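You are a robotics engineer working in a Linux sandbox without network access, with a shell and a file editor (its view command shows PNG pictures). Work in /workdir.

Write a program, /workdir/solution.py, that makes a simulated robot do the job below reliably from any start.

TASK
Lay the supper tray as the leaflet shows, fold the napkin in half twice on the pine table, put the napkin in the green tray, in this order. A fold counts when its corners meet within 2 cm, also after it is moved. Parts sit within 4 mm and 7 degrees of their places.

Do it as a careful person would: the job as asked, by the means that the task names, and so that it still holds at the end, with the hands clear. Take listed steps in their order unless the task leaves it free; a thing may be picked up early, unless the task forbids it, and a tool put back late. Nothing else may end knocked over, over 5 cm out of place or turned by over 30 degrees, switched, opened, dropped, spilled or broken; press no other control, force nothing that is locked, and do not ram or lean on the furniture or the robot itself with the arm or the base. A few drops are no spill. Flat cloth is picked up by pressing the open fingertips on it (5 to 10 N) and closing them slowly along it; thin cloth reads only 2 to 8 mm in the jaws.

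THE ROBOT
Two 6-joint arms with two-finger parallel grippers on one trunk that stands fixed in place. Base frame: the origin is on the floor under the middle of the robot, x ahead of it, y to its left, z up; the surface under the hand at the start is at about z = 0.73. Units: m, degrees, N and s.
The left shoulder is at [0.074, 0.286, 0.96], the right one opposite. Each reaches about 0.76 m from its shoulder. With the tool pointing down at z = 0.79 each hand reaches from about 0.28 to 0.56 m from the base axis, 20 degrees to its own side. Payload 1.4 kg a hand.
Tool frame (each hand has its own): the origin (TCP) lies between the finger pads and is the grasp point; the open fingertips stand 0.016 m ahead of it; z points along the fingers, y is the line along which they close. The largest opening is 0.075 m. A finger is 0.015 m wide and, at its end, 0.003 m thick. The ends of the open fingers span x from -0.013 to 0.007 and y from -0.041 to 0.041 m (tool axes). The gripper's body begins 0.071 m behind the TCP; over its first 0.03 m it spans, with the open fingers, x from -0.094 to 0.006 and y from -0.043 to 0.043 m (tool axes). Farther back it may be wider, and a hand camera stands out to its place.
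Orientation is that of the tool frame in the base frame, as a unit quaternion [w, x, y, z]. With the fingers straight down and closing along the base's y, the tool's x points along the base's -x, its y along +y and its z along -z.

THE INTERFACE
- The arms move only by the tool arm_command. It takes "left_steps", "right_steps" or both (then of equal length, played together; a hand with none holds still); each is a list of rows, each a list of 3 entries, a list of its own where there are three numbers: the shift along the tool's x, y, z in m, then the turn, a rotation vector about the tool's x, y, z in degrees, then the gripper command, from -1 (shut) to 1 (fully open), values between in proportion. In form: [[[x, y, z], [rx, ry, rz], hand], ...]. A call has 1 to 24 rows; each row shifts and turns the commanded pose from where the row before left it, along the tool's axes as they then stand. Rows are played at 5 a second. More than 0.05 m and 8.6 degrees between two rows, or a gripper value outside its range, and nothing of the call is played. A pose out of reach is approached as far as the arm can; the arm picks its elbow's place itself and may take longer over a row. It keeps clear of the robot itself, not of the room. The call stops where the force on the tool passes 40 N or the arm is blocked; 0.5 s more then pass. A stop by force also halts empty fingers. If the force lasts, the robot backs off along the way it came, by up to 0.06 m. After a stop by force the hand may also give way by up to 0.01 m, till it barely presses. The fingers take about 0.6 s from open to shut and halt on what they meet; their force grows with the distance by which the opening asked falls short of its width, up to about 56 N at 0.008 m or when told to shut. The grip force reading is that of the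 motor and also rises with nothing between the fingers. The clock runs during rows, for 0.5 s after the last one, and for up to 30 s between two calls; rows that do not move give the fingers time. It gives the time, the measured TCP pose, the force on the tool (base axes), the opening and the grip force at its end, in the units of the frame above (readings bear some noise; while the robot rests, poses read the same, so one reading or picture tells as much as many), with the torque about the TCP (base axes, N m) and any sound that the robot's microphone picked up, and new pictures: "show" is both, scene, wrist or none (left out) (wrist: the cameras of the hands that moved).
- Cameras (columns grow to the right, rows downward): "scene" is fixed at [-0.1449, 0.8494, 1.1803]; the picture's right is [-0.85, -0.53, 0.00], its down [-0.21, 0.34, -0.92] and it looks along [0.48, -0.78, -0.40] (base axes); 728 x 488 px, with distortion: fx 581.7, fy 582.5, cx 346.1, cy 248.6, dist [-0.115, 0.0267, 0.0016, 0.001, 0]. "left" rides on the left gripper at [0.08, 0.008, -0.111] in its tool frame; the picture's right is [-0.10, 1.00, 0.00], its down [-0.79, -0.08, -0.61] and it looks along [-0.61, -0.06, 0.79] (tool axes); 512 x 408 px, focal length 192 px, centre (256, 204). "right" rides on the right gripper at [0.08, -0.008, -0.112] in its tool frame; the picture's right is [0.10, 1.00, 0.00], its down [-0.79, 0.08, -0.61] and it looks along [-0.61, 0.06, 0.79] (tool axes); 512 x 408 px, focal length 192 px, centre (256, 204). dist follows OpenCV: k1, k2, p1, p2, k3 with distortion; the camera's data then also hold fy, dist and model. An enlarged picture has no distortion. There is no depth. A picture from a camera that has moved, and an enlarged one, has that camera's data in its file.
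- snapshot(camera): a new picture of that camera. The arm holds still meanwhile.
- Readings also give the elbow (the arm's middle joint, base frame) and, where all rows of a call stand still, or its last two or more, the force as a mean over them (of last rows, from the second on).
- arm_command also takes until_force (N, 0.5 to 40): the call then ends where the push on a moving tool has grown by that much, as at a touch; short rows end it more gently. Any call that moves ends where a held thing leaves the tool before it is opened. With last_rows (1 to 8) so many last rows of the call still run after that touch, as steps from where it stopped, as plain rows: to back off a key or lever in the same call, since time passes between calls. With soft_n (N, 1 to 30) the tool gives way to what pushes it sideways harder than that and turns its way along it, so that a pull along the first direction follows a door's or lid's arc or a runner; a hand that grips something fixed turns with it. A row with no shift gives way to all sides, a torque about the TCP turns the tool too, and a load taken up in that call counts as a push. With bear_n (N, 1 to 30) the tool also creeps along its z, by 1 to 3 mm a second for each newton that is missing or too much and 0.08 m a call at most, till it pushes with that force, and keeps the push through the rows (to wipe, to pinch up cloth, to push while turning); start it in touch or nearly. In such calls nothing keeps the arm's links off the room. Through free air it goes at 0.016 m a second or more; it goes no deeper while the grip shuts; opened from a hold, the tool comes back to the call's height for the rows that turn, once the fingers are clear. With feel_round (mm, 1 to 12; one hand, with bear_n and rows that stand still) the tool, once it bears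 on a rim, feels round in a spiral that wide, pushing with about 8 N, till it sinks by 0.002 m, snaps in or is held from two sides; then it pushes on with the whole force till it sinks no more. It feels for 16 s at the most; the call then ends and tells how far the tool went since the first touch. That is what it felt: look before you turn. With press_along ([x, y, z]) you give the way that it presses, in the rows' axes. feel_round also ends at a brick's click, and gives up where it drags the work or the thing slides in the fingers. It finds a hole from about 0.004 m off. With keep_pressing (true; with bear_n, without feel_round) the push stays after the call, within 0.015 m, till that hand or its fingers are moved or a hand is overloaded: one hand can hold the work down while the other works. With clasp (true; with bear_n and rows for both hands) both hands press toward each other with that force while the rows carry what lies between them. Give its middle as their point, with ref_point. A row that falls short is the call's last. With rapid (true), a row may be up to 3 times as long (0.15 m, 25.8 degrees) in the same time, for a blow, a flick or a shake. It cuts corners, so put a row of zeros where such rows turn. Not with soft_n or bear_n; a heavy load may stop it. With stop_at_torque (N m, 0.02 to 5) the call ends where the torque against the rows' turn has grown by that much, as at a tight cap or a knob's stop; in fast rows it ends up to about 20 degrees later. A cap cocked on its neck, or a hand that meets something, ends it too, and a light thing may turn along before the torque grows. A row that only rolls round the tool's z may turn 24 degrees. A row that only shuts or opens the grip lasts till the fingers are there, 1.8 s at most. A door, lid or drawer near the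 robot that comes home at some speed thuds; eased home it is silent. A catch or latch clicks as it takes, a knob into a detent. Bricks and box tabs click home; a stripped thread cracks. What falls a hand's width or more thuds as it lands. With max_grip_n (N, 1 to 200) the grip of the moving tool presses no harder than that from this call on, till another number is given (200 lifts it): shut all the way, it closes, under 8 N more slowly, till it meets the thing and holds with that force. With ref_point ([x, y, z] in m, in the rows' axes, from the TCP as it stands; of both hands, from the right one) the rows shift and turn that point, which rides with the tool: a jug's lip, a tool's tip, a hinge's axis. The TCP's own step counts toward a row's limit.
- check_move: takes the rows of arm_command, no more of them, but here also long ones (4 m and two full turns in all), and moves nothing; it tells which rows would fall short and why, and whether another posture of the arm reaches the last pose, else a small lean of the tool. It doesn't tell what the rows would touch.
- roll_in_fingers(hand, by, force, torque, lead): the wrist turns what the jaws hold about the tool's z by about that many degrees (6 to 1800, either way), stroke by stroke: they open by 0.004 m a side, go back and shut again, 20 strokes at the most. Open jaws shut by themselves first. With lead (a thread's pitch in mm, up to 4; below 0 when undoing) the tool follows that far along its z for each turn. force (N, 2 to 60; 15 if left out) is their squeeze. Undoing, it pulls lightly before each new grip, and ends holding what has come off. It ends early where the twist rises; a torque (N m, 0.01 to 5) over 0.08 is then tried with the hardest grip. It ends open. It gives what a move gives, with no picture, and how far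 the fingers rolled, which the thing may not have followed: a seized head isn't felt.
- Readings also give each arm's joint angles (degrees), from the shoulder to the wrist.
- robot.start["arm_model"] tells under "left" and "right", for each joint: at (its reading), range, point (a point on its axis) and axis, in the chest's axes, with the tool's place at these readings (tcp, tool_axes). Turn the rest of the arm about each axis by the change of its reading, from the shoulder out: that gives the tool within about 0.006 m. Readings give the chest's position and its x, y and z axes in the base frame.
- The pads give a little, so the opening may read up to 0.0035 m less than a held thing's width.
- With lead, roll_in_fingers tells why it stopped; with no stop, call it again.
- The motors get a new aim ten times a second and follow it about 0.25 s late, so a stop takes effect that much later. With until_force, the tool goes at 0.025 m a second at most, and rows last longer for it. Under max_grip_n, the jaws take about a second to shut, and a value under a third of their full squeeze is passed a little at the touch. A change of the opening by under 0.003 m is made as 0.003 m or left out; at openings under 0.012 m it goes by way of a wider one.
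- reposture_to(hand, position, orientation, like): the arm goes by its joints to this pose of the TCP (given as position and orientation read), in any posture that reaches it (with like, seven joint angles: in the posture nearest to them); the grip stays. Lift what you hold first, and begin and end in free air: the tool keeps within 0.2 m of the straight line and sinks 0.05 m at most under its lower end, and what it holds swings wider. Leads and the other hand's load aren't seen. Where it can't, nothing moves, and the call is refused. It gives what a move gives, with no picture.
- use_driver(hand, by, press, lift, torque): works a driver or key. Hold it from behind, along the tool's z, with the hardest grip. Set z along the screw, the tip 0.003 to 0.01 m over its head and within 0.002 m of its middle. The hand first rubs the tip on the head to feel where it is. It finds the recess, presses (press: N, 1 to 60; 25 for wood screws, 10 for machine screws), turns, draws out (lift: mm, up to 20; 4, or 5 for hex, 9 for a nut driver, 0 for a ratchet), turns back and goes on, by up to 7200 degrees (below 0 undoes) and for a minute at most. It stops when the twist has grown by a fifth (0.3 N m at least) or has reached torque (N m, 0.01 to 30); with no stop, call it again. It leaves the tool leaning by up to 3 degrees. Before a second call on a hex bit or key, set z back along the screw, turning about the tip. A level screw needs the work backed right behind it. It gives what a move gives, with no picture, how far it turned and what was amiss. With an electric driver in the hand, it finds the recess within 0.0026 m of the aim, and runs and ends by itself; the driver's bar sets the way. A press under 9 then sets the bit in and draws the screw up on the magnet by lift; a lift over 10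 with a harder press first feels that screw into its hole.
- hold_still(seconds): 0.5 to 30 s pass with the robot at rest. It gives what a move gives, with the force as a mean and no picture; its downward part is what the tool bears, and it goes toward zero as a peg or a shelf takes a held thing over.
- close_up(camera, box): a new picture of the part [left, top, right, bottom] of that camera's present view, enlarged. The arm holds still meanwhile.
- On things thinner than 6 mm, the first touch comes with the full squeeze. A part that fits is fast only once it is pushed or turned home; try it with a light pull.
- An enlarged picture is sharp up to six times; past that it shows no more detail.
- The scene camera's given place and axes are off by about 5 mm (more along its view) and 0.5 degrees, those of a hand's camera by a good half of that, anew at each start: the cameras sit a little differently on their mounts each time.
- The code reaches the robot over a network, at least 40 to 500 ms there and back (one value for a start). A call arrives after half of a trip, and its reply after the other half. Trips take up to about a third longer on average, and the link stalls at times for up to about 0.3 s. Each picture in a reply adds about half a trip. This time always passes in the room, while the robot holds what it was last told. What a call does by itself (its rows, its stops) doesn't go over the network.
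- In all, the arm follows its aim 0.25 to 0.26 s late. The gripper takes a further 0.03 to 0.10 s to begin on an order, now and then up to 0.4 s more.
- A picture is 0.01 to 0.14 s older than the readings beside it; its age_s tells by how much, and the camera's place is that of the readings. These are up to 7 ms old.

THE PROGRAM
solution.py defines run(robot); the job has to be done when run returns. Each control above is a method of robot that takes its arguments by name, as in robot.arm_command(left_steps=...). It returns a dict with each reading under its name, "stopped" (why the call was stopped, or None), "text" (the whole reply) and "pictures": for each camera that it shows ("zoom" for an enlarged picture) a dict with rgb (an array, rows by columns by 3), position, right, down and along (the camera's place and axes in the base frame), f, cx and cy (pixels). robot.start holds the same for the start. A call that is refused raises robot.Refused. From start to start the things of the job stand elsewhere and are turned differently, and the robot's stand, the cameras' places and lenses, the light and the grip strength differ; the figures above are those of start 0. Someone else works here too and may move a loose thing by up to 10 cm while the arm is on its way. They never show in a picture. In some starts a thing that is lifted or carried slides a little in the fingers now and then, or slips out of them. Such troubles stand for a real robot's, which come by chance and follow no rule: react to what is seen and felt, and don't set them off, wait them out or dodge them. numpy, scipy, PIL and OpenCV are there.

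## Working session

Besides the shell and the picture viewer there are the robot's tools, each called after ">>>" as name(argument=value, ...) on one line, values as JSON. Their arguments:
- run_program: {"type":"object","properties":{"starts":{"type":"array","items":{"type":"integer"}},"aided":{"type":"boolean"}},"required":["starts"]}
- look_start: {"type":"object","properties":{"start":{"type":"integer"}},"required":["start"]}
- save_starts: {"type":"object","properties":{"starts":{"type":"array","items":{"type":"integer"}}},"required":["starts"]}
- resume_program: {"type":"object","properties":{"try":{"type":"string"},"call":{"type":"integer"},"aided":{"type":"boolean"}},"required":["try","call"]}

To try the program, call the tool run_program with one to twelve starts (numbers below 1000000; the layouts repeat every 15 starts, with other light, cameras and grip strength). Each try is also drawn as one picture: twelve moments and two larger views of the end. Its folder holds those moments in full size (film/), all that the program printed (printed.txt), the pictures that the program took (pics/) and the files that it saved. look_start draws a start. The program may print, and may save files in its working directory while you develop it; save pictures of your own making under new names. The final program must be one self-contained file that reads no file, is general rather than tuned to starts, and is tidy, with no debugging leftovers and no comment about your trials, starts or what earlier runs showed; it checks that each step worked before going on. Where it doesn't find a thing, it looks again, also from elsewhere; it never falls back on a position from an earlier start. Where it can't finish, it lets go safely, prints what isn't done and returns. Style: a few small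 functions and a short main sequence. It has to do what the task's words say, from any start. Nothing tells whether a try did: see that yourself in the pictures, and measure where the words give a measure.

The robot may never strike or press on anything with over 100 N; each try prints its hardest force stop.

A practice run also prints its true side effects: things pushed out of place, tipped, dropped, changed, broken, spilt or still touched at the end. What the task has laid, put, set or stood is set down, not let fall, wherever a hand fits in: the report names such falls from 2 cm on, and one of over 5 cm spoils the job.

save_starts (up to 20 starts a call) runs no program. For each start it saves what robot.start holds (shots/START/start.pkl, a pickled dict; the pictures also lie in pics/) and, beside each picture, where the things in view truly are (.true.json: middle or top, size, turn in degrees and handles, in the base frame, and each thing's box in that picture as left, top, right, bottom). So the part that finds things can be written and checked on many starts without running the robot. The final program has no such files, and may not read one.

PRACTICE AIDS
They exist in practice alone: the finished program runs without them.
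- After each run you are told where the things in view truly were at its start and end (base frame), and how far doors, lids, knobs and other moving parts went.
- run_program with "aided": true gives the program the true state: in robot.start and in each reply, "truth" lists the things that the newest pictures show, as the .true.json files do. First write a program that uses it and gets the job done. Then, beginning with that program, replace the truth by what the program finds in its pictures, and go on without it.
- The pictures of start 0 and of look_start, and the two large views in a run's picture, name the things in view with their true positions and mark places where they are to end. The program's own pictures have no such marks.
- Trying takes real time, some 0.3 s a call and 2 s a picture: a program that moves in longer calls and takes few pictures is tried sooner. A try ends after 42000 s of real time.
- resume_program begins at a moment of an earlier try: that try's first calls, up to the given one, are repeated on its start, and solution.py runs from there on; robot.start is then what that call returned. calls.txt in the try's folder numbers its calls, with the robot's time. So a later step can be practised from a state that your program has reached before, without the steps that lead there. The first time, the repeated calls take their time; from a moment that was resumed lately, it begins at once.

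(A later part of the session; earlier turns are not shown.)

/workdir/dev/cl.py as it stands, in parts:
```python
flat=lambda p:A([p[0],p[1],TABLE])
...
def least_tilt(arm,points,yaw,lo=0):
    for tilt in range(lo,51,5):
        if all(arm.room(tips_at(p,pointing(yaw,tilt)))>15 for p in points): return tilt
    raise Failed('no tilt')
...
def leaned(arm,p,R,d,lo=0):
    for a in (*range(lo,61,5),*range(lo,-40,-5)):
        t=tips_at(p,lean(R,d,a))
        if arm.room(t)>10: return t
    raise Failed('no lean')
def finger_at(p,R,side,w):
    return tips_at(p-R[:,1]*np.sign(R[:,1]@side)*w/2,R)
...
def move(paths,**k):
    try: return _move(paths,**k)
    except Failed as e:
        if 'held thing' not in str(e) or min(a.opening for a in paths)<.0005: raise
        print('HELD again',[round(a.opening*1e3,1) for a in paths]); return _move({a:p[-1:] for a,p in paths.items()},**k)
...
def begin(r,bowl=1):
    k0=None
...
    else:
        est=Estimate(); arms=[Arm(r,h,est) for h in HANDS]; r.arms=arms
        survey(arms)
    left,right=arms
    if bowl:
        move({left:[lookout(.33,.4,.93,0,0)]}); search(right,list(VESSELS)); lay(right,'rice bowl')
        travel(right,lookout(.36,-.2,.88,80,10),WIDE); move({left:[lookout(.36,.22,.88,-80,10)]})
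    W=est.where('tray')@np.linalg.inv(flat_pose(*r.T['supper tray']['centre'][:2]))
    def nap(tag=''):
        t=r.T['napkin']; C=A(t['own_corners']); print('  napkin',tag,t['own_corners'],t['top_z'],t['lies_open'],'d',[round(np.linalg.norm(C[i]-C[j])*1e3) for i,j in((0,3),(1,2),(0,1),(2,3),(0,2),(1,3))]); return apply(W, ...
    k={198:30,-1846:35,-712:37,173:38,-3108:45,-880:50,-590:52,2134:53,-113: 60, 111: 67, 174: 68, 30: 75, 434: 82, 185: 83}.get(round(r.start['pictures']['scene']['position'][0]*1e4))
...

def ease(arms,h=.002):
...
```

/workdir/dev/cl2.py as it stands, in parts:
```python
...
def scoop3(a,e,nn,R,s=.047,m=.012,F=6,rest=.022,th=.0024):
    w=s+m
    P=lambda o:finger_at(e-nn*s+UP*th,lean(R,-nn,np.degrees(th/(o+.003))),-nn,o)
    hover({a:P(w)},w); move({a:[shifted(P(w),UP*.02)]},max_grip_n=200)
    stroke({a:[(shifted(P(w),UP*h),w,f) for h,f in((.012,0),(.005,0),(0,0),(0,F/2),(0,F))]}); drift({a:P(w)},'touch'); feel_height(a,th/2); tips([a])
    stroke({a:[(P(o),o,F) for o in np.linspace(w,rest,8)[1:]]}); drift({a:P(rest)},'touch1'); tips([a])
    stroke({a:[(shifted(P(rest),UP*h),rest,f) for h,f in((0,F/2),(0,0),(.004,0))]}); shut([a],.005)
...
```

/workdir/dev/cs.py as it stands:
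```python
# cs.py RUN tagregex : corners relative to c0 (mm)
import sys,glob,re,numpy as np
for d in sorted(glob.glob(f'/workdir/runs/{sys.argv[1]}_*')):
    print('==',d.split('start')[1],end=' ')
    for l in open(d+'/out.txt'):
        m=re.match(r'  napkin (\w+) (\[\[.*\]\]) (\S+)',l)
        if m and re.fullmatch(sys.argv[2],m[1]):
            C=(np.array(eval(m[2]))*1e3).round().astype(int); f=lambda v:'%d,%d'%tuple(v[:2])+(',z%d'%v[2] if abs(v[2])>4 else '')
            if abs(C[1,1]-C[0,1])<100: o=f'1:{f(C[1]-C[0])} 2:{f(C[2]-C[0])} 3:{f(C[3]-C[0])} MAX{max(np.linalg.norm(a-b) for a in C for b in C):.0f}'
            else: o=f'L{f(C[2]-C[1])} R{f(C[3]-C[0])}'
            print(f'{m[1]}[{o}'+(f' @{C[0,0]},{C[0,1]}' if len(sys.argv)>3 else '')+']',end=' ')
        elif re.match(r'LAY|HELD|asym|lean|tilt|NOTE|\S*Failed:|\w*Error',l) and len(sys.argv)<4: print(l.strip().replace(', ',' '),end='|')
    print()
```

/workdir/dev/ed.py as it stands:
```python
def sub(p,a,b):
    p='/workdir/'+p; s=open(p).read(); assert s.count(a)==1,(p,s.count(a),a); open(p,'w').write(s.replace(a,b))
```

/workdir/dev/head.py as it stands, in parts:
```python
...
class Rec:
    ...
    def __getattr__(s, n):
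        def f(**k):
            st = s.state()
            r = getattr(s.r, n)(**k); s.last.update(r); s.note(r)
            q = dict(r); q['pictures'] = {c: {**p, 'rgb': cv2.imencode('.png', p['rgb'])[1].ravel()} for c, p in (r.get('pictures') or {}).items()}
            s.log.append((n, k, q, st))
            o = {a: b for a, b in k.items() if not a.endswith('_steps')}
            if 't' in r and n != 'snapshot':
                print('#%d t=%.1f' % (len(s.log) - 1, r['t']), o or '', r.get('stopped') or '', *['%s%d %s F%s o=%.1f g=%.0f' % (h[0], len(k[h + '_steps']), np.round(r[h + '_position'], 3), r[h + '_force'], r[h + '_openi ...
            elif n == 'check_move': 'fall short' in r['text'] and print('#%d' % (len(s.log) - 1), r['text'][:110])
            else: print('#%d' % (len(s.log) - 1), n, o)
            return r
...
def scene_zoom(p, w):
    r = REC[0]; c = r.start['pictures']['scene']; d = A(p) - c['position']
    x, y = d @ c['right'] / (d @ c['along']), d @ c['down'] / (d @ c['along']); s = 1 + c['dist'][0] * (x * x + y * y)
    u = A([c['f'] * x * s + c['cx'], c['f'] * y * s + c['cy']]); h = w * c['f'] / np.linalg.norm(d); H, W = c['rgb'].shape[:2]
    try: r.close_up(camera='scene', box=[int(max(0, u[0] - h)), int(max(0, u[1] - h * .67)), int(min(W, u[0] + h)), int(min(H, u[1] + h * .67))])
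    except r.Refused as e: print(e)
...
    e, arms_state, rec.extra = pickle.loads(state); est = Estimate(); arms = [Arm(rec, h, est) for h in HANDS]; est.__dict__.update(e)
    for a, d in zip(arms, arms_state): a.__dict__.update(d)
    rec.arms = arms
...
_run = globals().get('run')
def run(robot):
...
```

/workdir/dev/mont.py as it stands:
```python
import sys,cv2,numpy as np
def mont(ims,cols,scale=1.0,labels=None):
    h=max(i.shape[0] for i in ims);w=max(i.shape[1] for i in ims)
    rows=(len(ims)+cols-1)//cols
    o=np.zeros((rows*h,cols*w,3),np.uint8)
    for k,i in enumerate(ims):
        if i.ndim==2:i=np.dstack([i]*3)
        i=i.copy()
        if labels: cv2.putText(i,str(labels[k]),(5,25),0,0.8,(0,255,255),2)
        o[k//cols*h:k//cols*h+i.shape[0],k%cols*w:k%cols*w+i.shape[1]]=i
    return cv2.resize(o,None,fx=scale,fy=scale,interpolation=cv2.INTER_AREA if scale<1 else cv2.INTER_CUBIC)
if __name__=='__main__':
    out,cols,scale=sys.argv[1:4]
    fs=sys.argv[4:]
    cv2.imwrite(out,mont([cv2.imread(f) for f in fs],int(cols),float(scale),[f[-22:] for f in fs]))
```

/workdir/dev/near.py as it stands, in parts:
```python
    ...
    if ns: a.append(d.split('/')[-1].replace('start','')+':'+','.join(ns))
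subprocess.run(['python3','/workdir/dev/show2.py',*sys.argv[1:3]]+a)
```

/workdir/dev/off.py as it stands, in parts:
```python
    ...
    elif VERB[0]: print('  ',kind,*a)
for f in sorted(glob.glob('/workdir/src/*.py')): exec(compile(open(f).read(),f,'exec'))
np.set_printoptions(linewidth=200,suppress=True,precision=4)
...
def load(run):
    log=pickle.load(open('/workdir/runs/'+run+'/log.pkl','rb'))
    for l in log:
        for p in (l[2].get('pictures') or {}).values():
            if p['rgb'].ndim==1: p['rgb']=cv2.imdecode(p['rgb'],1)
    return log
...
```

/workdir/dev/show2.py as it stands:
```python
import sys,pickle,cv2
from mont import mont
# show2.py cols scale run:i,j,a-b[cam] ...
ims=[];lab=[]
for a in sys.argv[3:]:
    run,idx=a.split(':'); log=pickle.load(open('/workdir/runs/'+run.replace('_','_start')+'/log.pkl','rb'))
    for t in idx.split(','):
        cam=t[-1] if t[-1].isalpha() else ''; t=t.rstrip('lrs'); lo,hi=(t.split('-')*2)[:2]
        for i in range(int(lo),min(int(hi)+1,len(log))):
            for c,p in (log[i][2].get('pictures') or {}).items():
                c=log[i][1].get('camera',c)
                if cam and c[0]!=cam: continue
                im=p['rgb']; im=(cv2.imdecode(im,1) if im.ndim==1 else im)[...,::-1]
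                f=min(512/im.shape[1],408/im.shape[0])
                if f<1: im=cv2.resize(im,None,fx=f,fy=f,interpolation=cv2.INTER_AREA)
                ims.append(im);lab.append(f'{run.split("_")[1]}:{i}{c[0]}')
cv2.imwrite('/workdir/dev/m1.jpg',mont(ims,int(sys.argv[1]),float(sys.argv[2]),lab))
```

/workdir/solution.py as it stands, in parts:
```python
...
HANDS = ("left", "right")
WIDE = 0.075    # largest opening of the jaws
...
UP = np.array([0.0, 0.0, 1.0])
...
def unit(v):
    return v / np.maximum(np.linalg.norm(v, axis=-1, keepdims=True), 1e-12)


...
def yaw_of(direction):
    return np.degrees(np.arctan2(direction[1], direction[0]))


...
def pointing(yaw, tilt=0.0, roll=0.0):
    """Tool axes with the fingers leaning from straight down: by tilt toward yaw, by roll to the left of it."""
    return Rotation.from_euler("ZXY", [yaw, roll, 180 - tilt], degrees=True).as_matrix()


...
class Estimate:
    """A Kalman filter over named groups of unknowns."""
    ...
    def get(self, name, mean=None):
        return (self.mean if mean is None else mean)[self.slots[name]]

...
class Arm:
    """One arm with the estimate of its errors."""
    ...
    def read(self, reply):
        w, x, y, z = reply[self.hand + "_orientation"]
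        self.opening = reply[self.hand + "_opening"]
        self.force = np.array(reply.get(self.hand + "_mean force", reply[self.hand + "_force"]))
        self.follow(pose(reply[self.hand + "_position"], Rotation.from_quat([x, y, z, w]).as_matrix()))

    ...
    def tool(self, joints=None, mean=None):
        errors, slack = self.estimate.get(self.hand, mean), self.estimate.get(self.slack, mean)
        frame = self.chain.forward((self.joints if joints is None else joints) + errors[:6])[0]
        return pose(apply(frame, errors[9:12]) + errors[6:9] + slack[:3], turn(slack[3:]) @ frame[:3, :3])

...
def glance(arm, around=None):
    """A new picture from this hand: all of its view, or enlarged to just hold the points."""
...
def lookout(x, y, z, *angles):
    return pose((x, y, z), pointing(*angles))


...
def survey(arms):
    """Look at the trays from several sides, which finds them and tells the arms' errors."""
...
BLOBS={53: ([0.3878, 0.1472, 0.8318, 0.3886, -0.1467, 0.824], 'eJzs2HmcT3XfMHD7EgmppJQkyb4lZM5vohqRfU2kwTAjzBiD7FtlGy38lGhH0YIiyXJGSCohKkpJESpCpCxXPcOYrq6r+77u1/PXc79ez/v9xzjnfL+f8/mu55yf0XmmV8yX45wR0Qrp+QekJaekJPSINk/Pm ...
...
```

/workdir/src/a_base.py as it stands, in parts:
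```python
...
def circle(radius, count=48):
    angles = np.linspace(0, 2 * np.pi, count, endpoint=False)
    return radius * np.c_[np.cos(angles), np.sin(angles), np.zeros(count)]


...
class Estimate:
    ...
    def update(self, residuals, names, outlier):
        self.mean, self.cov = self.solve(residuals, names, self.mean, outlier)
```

```bash
cd /workdir; cat > dev/build.py <<'E'
"""build.py final | build.py a.py+b.py+.. [RUN:CALL ...] -> solution.py ; RUN:CALL embeds the state after that call (resume(r) restores it)"""
import sys,glob,pickle,zlib,base64,numpy as np
src=''.join(open(f).read() for f in sorted(glob.glob('/workdir/src/*.py')))
a=sys.argv[1:]
if a==['final']: out=''.join(l for l in src.splitlines(True) if not l.rstrip().endswith('# DEV')).rstrip()+'\n'
else:
    out=src+open('/workdir/dev/head.py').read(); B={}
    for x in a[1:]:
        run,call=x.split(':'); log=pickle.load(open('/workdir/runs/%s/log.pkl'%run.replace('_','_start'),'rb')); call=int(call)
        s={k:v for k,v in log[0][2].items() if k not in('truth','text')}
        s['pictures']={c:{**p,'rgb':np.zeros_like(p['rgb'])} for c,p in s['pictures'].items()}
        T={}
        for e in log[:call+1]:
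            for t in e[2].get('truth') or []: T[t['name']]=t
        r=[e[2] for e in log[:call+1] if 'left_position' in e[2]][-1]
        B[int(run.split('_')[1])]=(list(r['left_position'])+list(r['right_position']),base64.b64encode(zlib.compress(pickle.dumps((s,log[call+1][3],T)))).decode())
    out+='\nBLOBS=%r\n'%B
    if a: out+=''.join(open('/workdir/dev/'+f).read() for f in a[0].split('+'))
compile(out,'solution.py','exec'); open('/workdir/solution.py','w').write(out); print(len(out.splitlines()),'lines')
E
python3 - <<'E'
import sys; sys.path.insert(0,'dev')
from ed import sub
sub('dev/head.py',"""def restore(rec, blob):
    start, state = pickle.loads(zlib.decompress(base64.b64decode(blob))); now = rec.start; rec.start = start
""","""def resume(rec):
    now = rec.start; k = min(BLOBS, key=lambda k: np.linalg.norm(np.r_[now['left_position'], now['right_position']] - BLOBS[k][0]))
    start, state, T = pickle.loads(zlib.decompress(base64.b64decode(BLOBS[k][1]))); rec.start = start; rec.T = {**T, **rec.T}; rec.log[0] = ('start', {}, {**start, 'truth': list(T.values())}, None)
""")
sub('dev/head.py',"""    rec.arms = arms
    return arms
""","""    rec.arms = arms
    return arms, k
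""")
sub('dev/cl.py',"""    est=Estimate(); arms=[Arm(r,h,est) for h in HANDS]; r.arms=arms
    survey(arms); left,right=arms
    if bowl:""","""    k0=None
    if BLOBS: arms,k0=resume(r); est=arms[0].estimate; bowl=0
    else:
        est=Estimate(); arms=[Arm(r,h,est) for h in HANDS]; r.arms=arms
        survey(arms)
    left,right=arms
    if bowl:""")
sub('dev/cl.py',"    return est,arms,nap,k\n","    return est,arms,nap,k0 or k\n")
E
cat > dev/e16.py <<'E'
def main(r):
    est,arms,nap,k=begin(r); left,right=arms
    H,LE,s,gx={53:(.022,40,.047,.08),30:(.035,40,.047,.08),68:(.016,20,.047,.085)}[k]
    C=nap(); el,er=flat((C[1]+C[2])/2),flat((C[0]+C[3])/2); u=unit(el-er); d=np.cross(u,UP); e=el-d*gx; g=er-d*gx
    move({left:[lookout(e[0]-.03,e[1]-.03,.86,0,10)],right:[lookout(.33,-.4,.90,50,10)]},opening=WIDE)
    a=left; tilt=least_tilt(a,[e+UP*.06-u*.045],yaw_of(d),20); R=pointing(yaw_of(d),tilt); print('tilt',tilt)
    def see(tag,p): scene_zoom(p,.14); return nap(tag)
    scoop3(a,e,u,R,s); see('scooped',e-u*.05)
    at=lambda b,h,lo=LE:leaned(a,g+u*b+UP*h,R,-u,lo)
    move({a:[at(.322-s-.005,H*.7,LE//2),at(.322-s-.04,H)]},step=.008); see('flip',e-u*.06)
    move({a:[at(.322-s-.11,H)]},step=.008); see('half',e-u*.1)
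    move({a:[at(.11,H),at(s+.012,H),at(s+.004,.016)]},step=.008); see('down',g+u*.08)
    Rf=a.tool()[:3,:3]; print('lean',round(np.degrees(np.arcsin(-Rf[:,2]@u))))
    def pt(b,h,w):
        t=leaned(a,g+u*(b-w/2)+UP*h,R,-u,10); return finger_at(g+u*b+UP*h,t[:3,:3],u,w)
    w=.016; move({a:[pt(s+.008,.013,w)]},opening=w,step=.006); see('open',g+u*.08)
    move({a:[pt(0,.013,w)]},step=.008)
    move({a:[pt(.02,.05,w),leaned(a,g+u*.16+UP*.10,R,d)]},step=.02,opening=WIDE); glance(a); see('FOLD2',g+u*.08)
E
python3 dev/build.py cl.py+cl2.py+e16.py 022_53:56 022_30:86 022_68:116
```

```text
1250 lines
```

>>> resume_program(try="022_start53", call=56, aided=true)

```text
start 53: the program ran to its end; ended at 86 s after 1 calls; force stops 0; side effects: su rest is still touched; su stick1 is still touched; picture: runs/023_start53/film.png
truly, at the start (base frame, m): rice bowl middle [0.533, -0.195, 0.757], turned -135.0 degrees; relish dish middle [0.445, -0.322, 0.743], turned 145.0 degrees; tea cup middle [0.55, -0.338, 0.759], turned -26.0 degrees; long chopstick middle [0.235, 0.055, 0.747], turned 88.0 degrees; long chopstick middle [0.273, 0.053, 0.747], turned 88.0 degrees; napkin middle [0.487, 0.024, 0.731], its own corners [[0.653, -0.145, 0.731], [0.654, 0.178, 0.731], [0.331, 0.186, 0.731], [0.33, -0.137, 0.731]], 100% lying open; pine table top [0.548, -0.01, 0.73], turned 90.0 degrees; basket top [0.354, 0.319, 0.735], turned -100.0 degrees; chopstick stand middle [0.254, 0.054, 0.736], turned -92.0 degrees; supper tray middle [0.283, -0.285, 0.742], turned -90.0 degrees; green tray middle [0.354, 0.319, 0.745], turned -100.0 degrees
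truly, at the end (base frame, m): rice bowl middle [0.306, -0.207, 0.762], turned -132.0 degrees; relish dish middle [0.445, -0.322, 0.743], turned 145.0 degrees; tea cup middle [0.55, -0.338, 0.759], turned -26.0 degrees; long chopstick middle [0.234, 0.053, 0.747], turned 88.0 degrees; long chopstick middle [0.273, 0.05, 0.747], turned 91.0 degrees; napkin middle [0.471, 0.011, 0.732], its own corners [[0.544, -0.159, 0.732], [0.55, 0.164, 0.732], [0.548, 0.172, 0.731], [0.544, -0.151, 0.731]], 54% lying open; pine table top [0.548, -0.01, 0.73], turned 90.0 degrees; basket top [0.354, 0.319, 0.735], turned -100.0 degrees; chopstick stand middle [0.253, 0.053, 0.736], turned -92.0 degrees; green tray middle [0.354, 0.319, 0.745], turned -100.0 degrees; supper tray leaflet middle [0.761, -0.09, 0.863], turned -81.0 degrees; supper tray middle [0.283, -0.285, 0.742], turned -90.0 degrees
```

```bash
ls -t /workdir/runs | head -3
```

```text
023_start53
022_start68
022_start30
```

```bash
cd /workdir; cut -c1-250 runs/023_start53/out.txt | tail -15; tail -3 runs/023_start53/calls.txt | cut -c1-200
```

```text
#1 t=85.8   l12 [0.29  0.102 0.78 ] F[2.5, 4.9, 19.4] o=73.7 g=0 r12 [ 0.542 -0.298  0.981] F[-3.9, 0.0, -0.9] o=74.7 g=0
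Traceback (most recent call last):
  File "solution.py", line 1064, in run
    try: (globals().get('main') or _run)(rec)
         ~~~~~~~~~~~~~~~~~~~~~~~~~~~~~~~^^^^^
  File "solution.py", line 1237, in main
    move({left:[lookout(e[0]-.03,e[1]-.03,.86,0,10)],right:[lookout(.33,-.4,.90,50,10)]},opening=WIDE)
    ~~~~^^^^^^^^^^^^^^^^^^^^^^^^^^^^^^^^^^^^^^^^^^^^^^^^^^^^^^^^^^^^^^^^^^^^^^^^^^^^^^^^^^^^^^^^^^^^^^
  File "solution.py", line 1085, in move
    try: return _move(paths,**k)
                ~~~~~^^^^^^^^^^^
  File "solution.py", line 577, in move
    raise Failed(f"a move was stopped: {reply['stopped']}")
<run_path>.Failed: a move was stopped: left hand out of reach, approached as far as the arm can
wall 7.42155385017395 cpu 0.04311324999999999
55 81.4 s arm_command
56 83.2 s arm_command
57 85.8 s arm_command
```

```bash
cd /workdir; python3 - <<'E'
import sys; sys.path.insert(0,'dev')
from ed import sub
sub('dev/head.py',"a.__dict__.update(d)\n","a.__dict__.update(d); a.aim = a.reading; a.load = 0; a.asked = a.opening * (a.opening > .009)\n")
E
python3 dev/build.py cl.py+cl2.py+e16.py 022_53:56 022_30:86 022_68:116
```

```text
1250 lines
```

>>> resume_program(try="022_start53", call=56, aided=true)

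```text
start 53: the program ran to its end; ended at 112 s after 22 calls; force stops 0; side effects: none; picture: runs/024_start53/film.png
truly, at the start (base frame, m): rice bowl middle [0.533, -0.195, 0.757], turned -135.0 degrees; relish dish middle [0.445, -0.322, 0.743], turned 145.0 degrees; tea cup middle [0.55, -0.338, 0.759], turned -26.0 degrees; long chopstick middle [0.235, 0.055, 0.747], turned 88.0 degrees; long chopstick middle [0.273, 0.053, 0.747], turned 88.0 degrees; napkin middle [0.487, 0.024, 0.731], its own corners [[0.653, -0.145, 0.731], [0.654, 0.178, 0.731], [0.331, 0.186, 0.731], [0.33, -0.137, 0.731]], 100% lying open; pine table top [0.548, -0.01, 0.73], turned 90.0 degrees; basket top [0.354, 0.319, 0.735], turned -100.0 degrees; chopstick stand middle [0.254, 0.054, 0.736], turned -92.0 degrees; supper tray middle [0.283, -0.285, 0.742], turned -90.0 degrees; green tray middle [0.354, 0.319, 0.745], turned -100.0 degrees
truly, at the end (base frame, m): rice bowl middle [0.306, -0.207, 0.762], turned -132.0 degrees; relish dish middle [0.445, -0.322, 0.743], turned 145.0 degrees; tea cup middle [0.55, -0.338, 0.759], turned -26.0 degrees; long chopstick middle [0.235, 0.055, 0.747], turned 88.0 degrees; long chopstick middle [0.273, 0.053, 0.747], turned 88.0 degrees; napkin middle [0.471, -0.074, 0.735], its own corners [[0.549, -0.163, 0.732], [0.547, -0.14, 0.734], [0.544, -0.135, 0.735], [0.548, -0.155, 0.731]], 27% lying open; pine table top [0.548, -0.01, 0.73], turned 90.0 degrees; supper tray middle [0.283, -0.285, 0.742], turned -90.0 degrees; chopstick stand middle [0.254, 0.054, 0.736], turned -92.0 degrees; supper tray leaflet middle [0.761, -0.09, 0.863], turned -81.0 degrees; green tray middle [0.354, 0.319, 0.745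], turned -100.0 degrees
```

```bash
cd /workdir/dev; R=$(ls ../runs | tail -1); echo $R; python3 cs.py ${R:0:3} '.*'; grep -E 'touch|Error' ../runs/$R/out.txt; python3 show2.py 4 .75 ${R/start/}:1-99
```

```text
024_start53
== 53 tilt 20|HELD [11.1] [4.1]|scooped[L-2,26,z-38 R0,8] flip[L2,1,z-32 R-1,7] half[L-8,16,z-32 R0,8] down[1:-13,91,z38 2:-16,99 3:-1,8 MAX100] lean 38|open[1:-8,37,z30 2:-12,88,z22 3:-1,8 MAX91] FOLD2[1:-2,23 2:-5,28 3:-1,8 MAX29] 
touch [ 1.4 -0.8  2.6][-0.1 -0.2 -0.1]
touch1 [ 1.3 11.5 -0.3][2.1 0.3 0.3]
```

View /workdir/dev/m1.jpg

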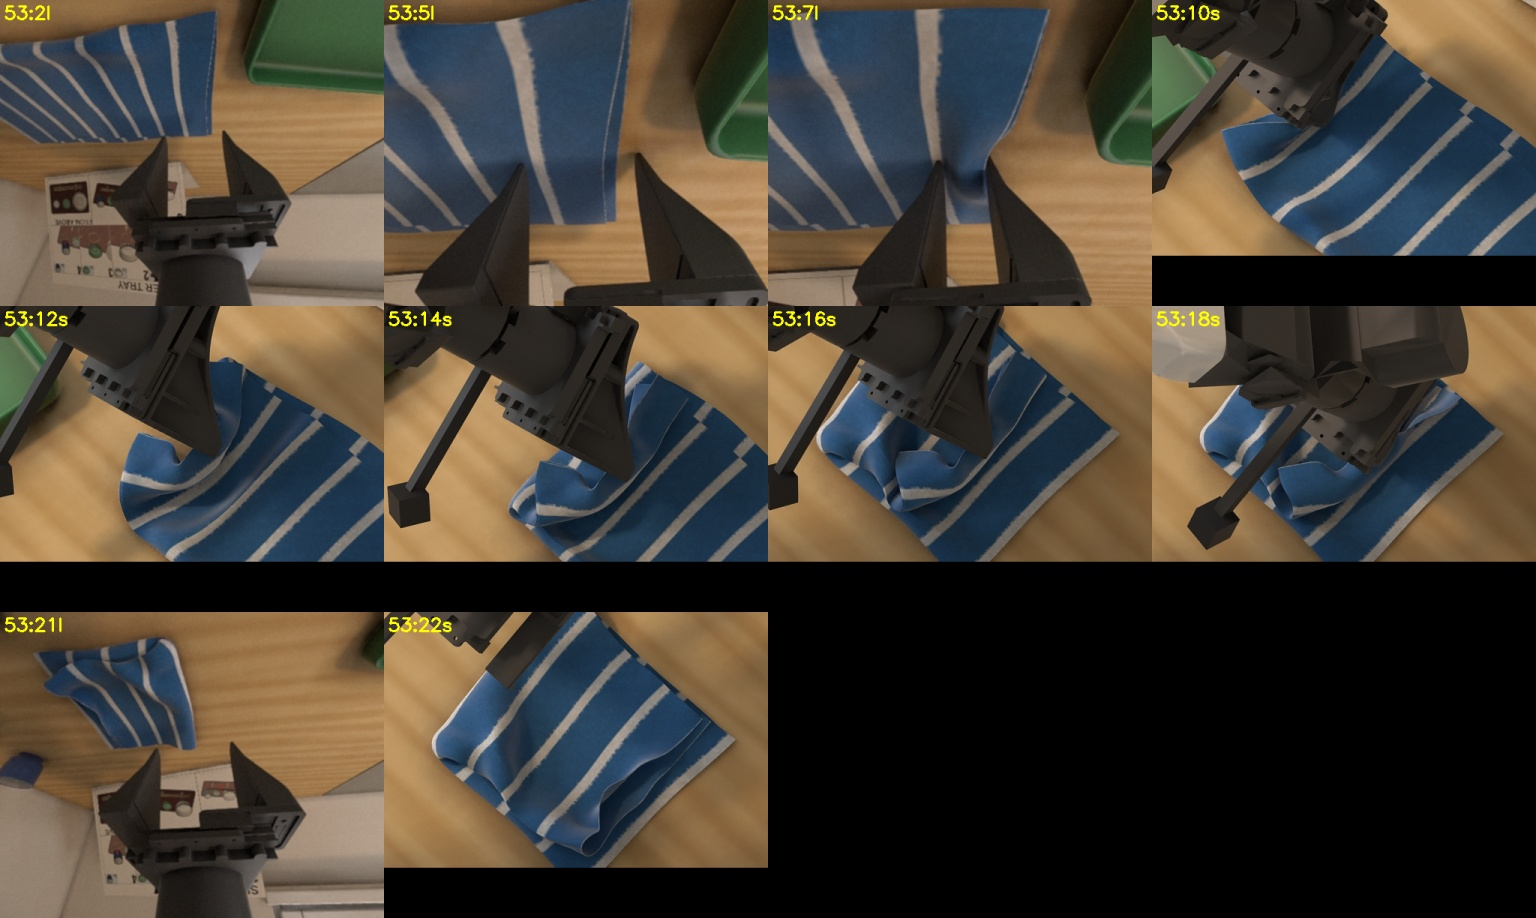

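>>> resume_program(try="022_start30", call=86, aided=true)

```text
start 30: the program ran to its end; ended at 169 s after 22 calls; force stops 0; side effects: none; picture: runs/025_start30/film.png
truly, at the start (base frame, m): rice bowl middle [0.555, -0.229, 0.757], turned 175.0 degrees; relish dish middle [0.62, -0.396, 0.743], turned 120.0 degrees; tea cup middle [0.498, -0.352, 0.759], turned 41.0 degrees; long chopstick middle [0.271, 0.068, 0.747], turned 75.0 degrees; long chopstick middle [0.308, 0.058, 0.747], turned 75.0 degrees; napkin middle [0.53, 0.02, 0.73], its own corners [[0.693, -0.151, 0.731], [0.698, 0.172, 0.731], [0.376, 0.184, 0.731], [0.37, -0.138, 0.731]], 100% lying open; pine table top [0.598, -0.01, 0.73], turned 90.0 degrees; basket top [0.486, 0.309, 0.735], turned -77.0 degrees; chopstick stand middle [0.29, 0.063, 0.736], turned -105.0 degrees; supper tray middle [0.333, -0.285, 0.742], turned -90.0 degrees; green tray middle [0.486, 0.309, 0.745], turned -77.0 degrees
truly, at the end (base frame, m): rice bowl middle [0.356, -0.207, 0.762], turned 176.0 degrees; relish dish middle [0.62, -0.396, 0.743], turned 120.0 degrees; tea cup middle [0.498, -0.352, 0.759], turned 41.0 degrees; long chopstick middle [0.271, 0.068, 0.747], turned 75.0 degrees; long chopstick middle [0.308, 0.058, 0.747], turned 75.0 degrees; napkin middle [0.518, -0.094, 0.735], its own corners [[0.595, -0.176, 0.731], [0.587, -0.181, 0.731], [0.585, -0.166, 0.739], [0.592, -0.167, 0.731]], 27% lying open; pine table top [0.598, -0.01, 0.73], turned 90.0 degrees; basket top [0.486, 0.309, 0.735], turned -77.0 degrees; supper tray middle [0.333, -0.285, 0.742], turned -90.0 degrees; chopstick stand middle [0.29, 0.063, 0.736], turned -105.0 degrees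; supper tray leaflet middle [0.827, -0.09, 0.863], turned -89.0 degrees; green tray middle [0.486, 0.309, 0.745], turned -77.0 degrees
```

>>> resume_program(try="022_start68", call=116, aided=true)

```text
start 68: the program ran to its end; ended at 204 s after 23 calls; force stops 0; side effects: none; picture: runs/026_start68/film.png
truly, at the start (base frame, m): rice bowl middle [0.533, -0.195, 0.757], turned -135.0 degrees; relish dish middle [0.445, -0.322, 0.743], turned 145.0 degrees; tea cup middle [0.55, -0.338, 0.759], turned -26.0 degrees; long chopstick middle [0.235, 0.055, 0.747], turned 88.0 degrees; long chopstick middle [0.273, 0.053, 0.747], turned 88.0 degrees; napkin middle [0.487, 0.024, 0.731], its own corners [[0.653, -0.145, 0.731], [0.654, 0.178, 0.731], [0.331, 0.186, 0.731], [0.33, -0.137, 0.731]], 100% lying open; pine table top [0.548, -0.01, 0.73], turned 90.0 degrees; basket top [0.354, 0.319, 0.735], turned -100.0 degrees; chopstick stand middle [0.254, 0.054, 0.736], turned -92.0 degrees; supper tray middle [0.283, -0.285, 0.742], turned -90.0 degrees; green tray middle [0.354, 0.319, 0.745], turned -100.0 degrees; supper tray leaflet middle [0.761, -0.09, 0.863], turned -81.0 degrees
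truly, at the end (base frame, m): rice bowl middle [0.305, -0.206, 0.762], turned -139.0 degrees; relish dish middle [0.445, -0.322, 0.743], turned 145.0 degrees; tea cup middle [0.55, -0.338, 0.759], turned -26.0 degrees; long chopstick middle [0.235, 0.055, 0.747], turned 88.0 degrees; long chopstick middle [0.273, 0.053, 0.747], turned 88.0 degrees; napkin middle [0.486, -0.169, 0.736], its own corners [[0.588, -0.292, 0.731], [0.52, -0.192, 0.747], [0.544, -0.097, 0.741], [0.586, -0.283, 0.731]], 41% lying open; pine table top [0.548, -0.01, 0.73], turned 90.0 degrees; supper tray middle [0.283, -0.285, 0.742], turned -90.0 degrees; chopstick stand middle [0.254, 0.054, 0.736], turned -92.0 degrees; supper tray leaflet middle [0.761, -0.09, 0.863], turned -81.0 degrees; green tray middle [0.354, 0.319, 0.745], turned -100.0 degrees
```

```bash
cd /workdir/dev; ls -l --time-style=full-iso ../runs/02[56]*/out.txt; python3 cs.py '02[56]' '.*'; grep -E 'touch|Error' ../runs/02[56]*/out.txt; grep -E '^#[5-9] ' ../runs/024*/out.txt | cut -c1-200; python3 show2.py 5 .6 025_30:7-99 026_68:7-99
```

```text
-rw-r--r-- 1 agent agent 2785 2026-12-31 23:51:02.384758823 +0000 ../runs/025_start30/out.txt
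-rw-r--r-- 1 agent agent 2897 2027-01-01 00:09:39.691709594 +0000 ../runs/026_start68/out.txt
== 30 tilt 20|HELD [8.4] [5.7]|scooped[L-11,7,z-15 R-3,8] flip[L1,-9,z-14 R-3,7] half[L-1,-5 R-3,7] down[L0,0 R-3,9] lean 37|open[1:-16,89,z11 2:-17,89,z10 3:-3,9 MAX91] FOLD2[1:-8,-5 2:-10,10,z8 3:-3,9 MAX17] 
== 68 tilt 20|HELD [2.4] [6.1]|scooped[L-5,28,z-39 R-1,9] flip[L-17,21,z-39 R-1,9] half[L-29,23,z-44 R-1,8] down[L-26,24,z-22 R-2,8] lean 19|open[L3,1,z-8 R-2,9] FOLD2[L24,95,z-6 R-2,9] 
../runs/025_start30/out.txt:touch [-1.3 -0.4  2.7][ 0.1  0.5 -0. ]
../runs/025_start30/out.txt:touch1 [-1.6 11.5  0.2][2.4 0.6 0.4]
../runs/026_start68/out.txt:touch [ 1.  -0.3  3.4][-0.  -0.4  0. ]
../runs/026_start68/out.txt:touch1 [ 1.3 12.7  0.1][ 2.5 -0.   0.7]
#5 close_up {'camera': 'left', 'box': [126, 70, 386, 278]}
#6 t=92.8   l7 [0.465 0.142 0.751] F[-1.8, 2.2, 7.1] o=23.0 g=1
#7 close_up {'camera': 'left', 'box': [126, 70, 386, 278]}
#8 t=94.7   l3 [0.465 0.132 0.754] F[1.6, -0.8, -0.2] o=23.0 g=0
#9 t=96.6   l4 [0.465 0.131 0.754] F[0.4, -0.5, -0.1] o=11.1 g=50
```

View /workdir/dev/m1.jpg

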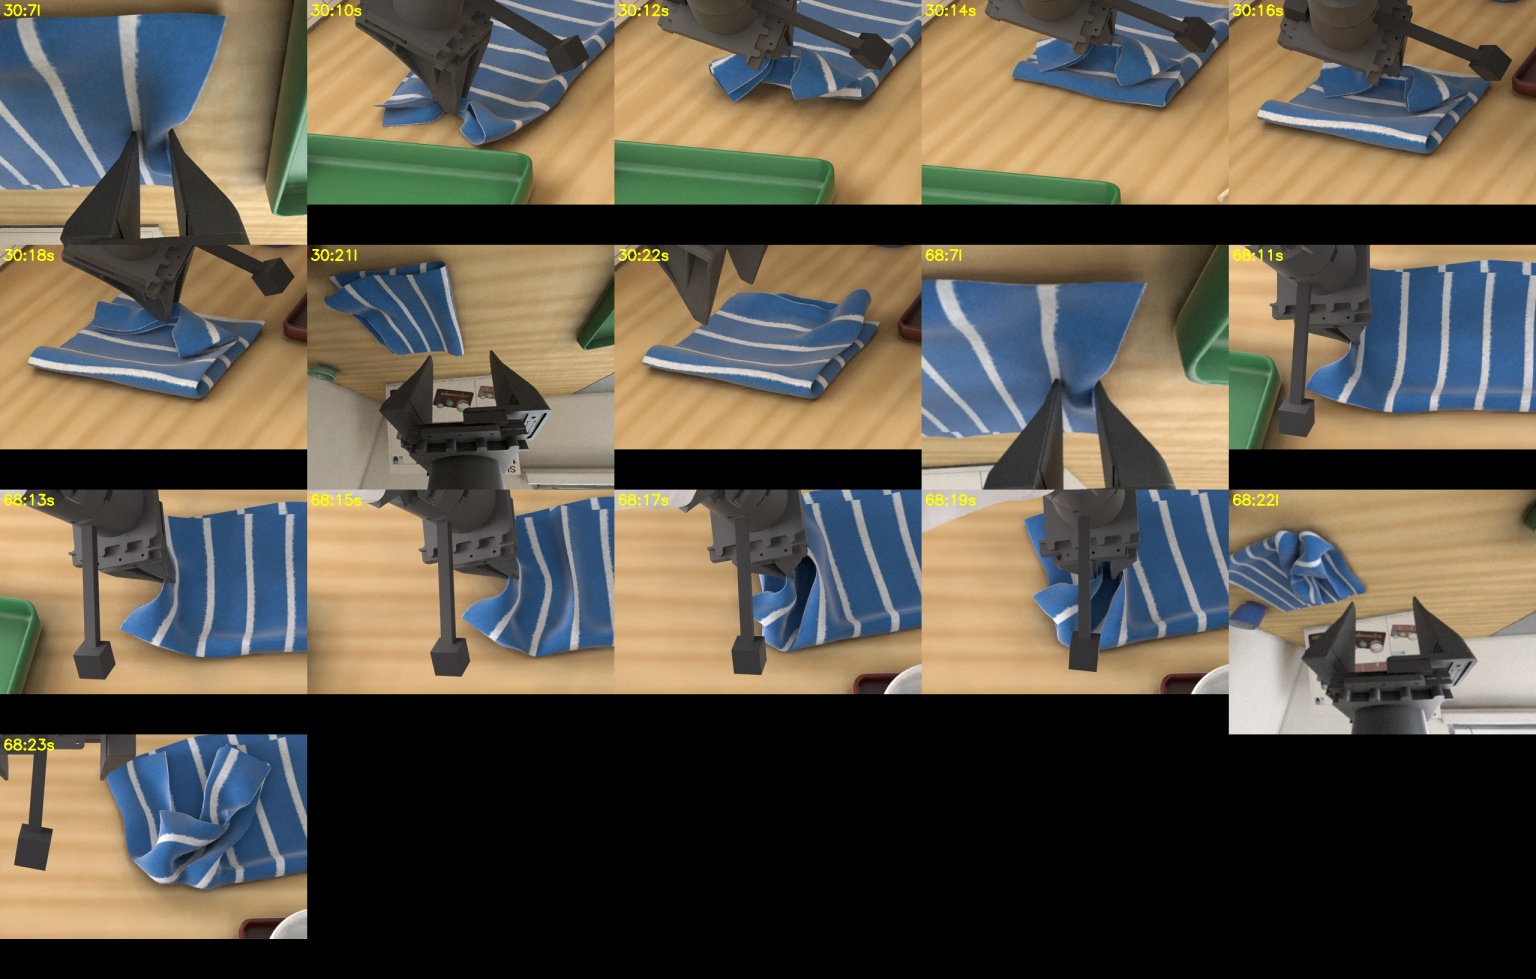

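```bash
cd /workdir
cd dev; cat tr.py; cat > lay.py <<'E'
import json,glob,numpy as np,cv2
def truth(s):
    T={}
    for f in sorted(glob.glob(f'/workdir/shots/{s}/pics/*.true.json')):
        j=json.load(open(f)); j=j if isinstance(j,list) else j.get('things',j)
        for t in j: T.setdefault(t['name'],t)
    return T
if __name__=='__main__':
  S=380; ims=[]
  for s in range(15):
    T=truth(s); im=np.full((280,380,3),255,np.uint8)
    P=lambda p:(int((.45-p[1])*S),int((.88-p[0])*S))
    def poly(ps,c,th=1): cv2.polylines(im,[np.array([P(p) for p in ps])],True,c,th,cv2.LINE_AA)
    def rect(t,a,b,c):
        y=np.radians(t['yaw']); u=np.array([np.cos(y),np.sin(y)]); v=np.array([-u[1],u[0]])
        poly([t['centre'][:2]+i*a*u+j*b*v for i,j in((1,1),(-1,1),(-1,-1),(1,-1))],c)
    rect(T['supper tray'],.1375,.085,(0,0,200)); rect(T['green tray'],.105,.105,(0,160,0)); rect(T['chopstick stand'],.071,.035,(0,80,140)); rect(T['chopstick stand'],.105,.019,(0,0,0))
    poly(T['napkin']['own_corners'],(220,80,0),2)
    L=T.get('supper tray leaflet')
    if L: rect(L,L['size'][0]/2,.07,(120,120,120)); print(s,L['centre'],L['size'],L['yaw'],round(L['centre'][0]-T['supper tray']['centre'][0],3))
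    for n,r in(('rice bowl',.05),('relish dish',.029),('tea cup',.027)): cv2.circle(im,P(T[n]['centre']),int(r*S),(150,0,150),1)
    for y in(.286,-.286): cv2.circle(im,P((.074,y)),int(.49*S),(210,210,210),1)
    cv2.putText(im,str(s),(4,18),0,.6,(0,0,0),2); im[0]=0; im[:,0]=0; ims.append(im)
  ims.append(ims[0]*0+255)
  cv2.imwrite('m1.jpg',np.vstack([np.hstack(ims[i:i+4]) for i in range(0,16,4)]))
E
python3 lay.py
```

```text
import json,sys,pickle,numpy as np
for s in map(int,sys.argv[1:]):
    th={}
    for c in ('scene','right','left'):
        for t in json.load(open(f'shots/{s}/pics/000_{c}.true.json'))['things']:
            th[(t['name'],tuple(t.get('centre',t.get('top'))))]=t
    d=pickle.load(open(f'shots/{s}/start.pkl','rb'))
    print('---',s,d['left_position'],d['right_position'],d['chest position'],'cam',d['pictures']['scene']['position'],d['pictures']['scene']['f'],d['pictures']['left']['f'],d['pictures']['right']['f'],d['pictures']['left']['rgb'].shape)
    for (n,c),t in sorted(th.items()):
        print('  ',n,c,{k:v for k,v in t.items() if k not in('name','centre','top','box','own_corners','foot_top_z')})
```

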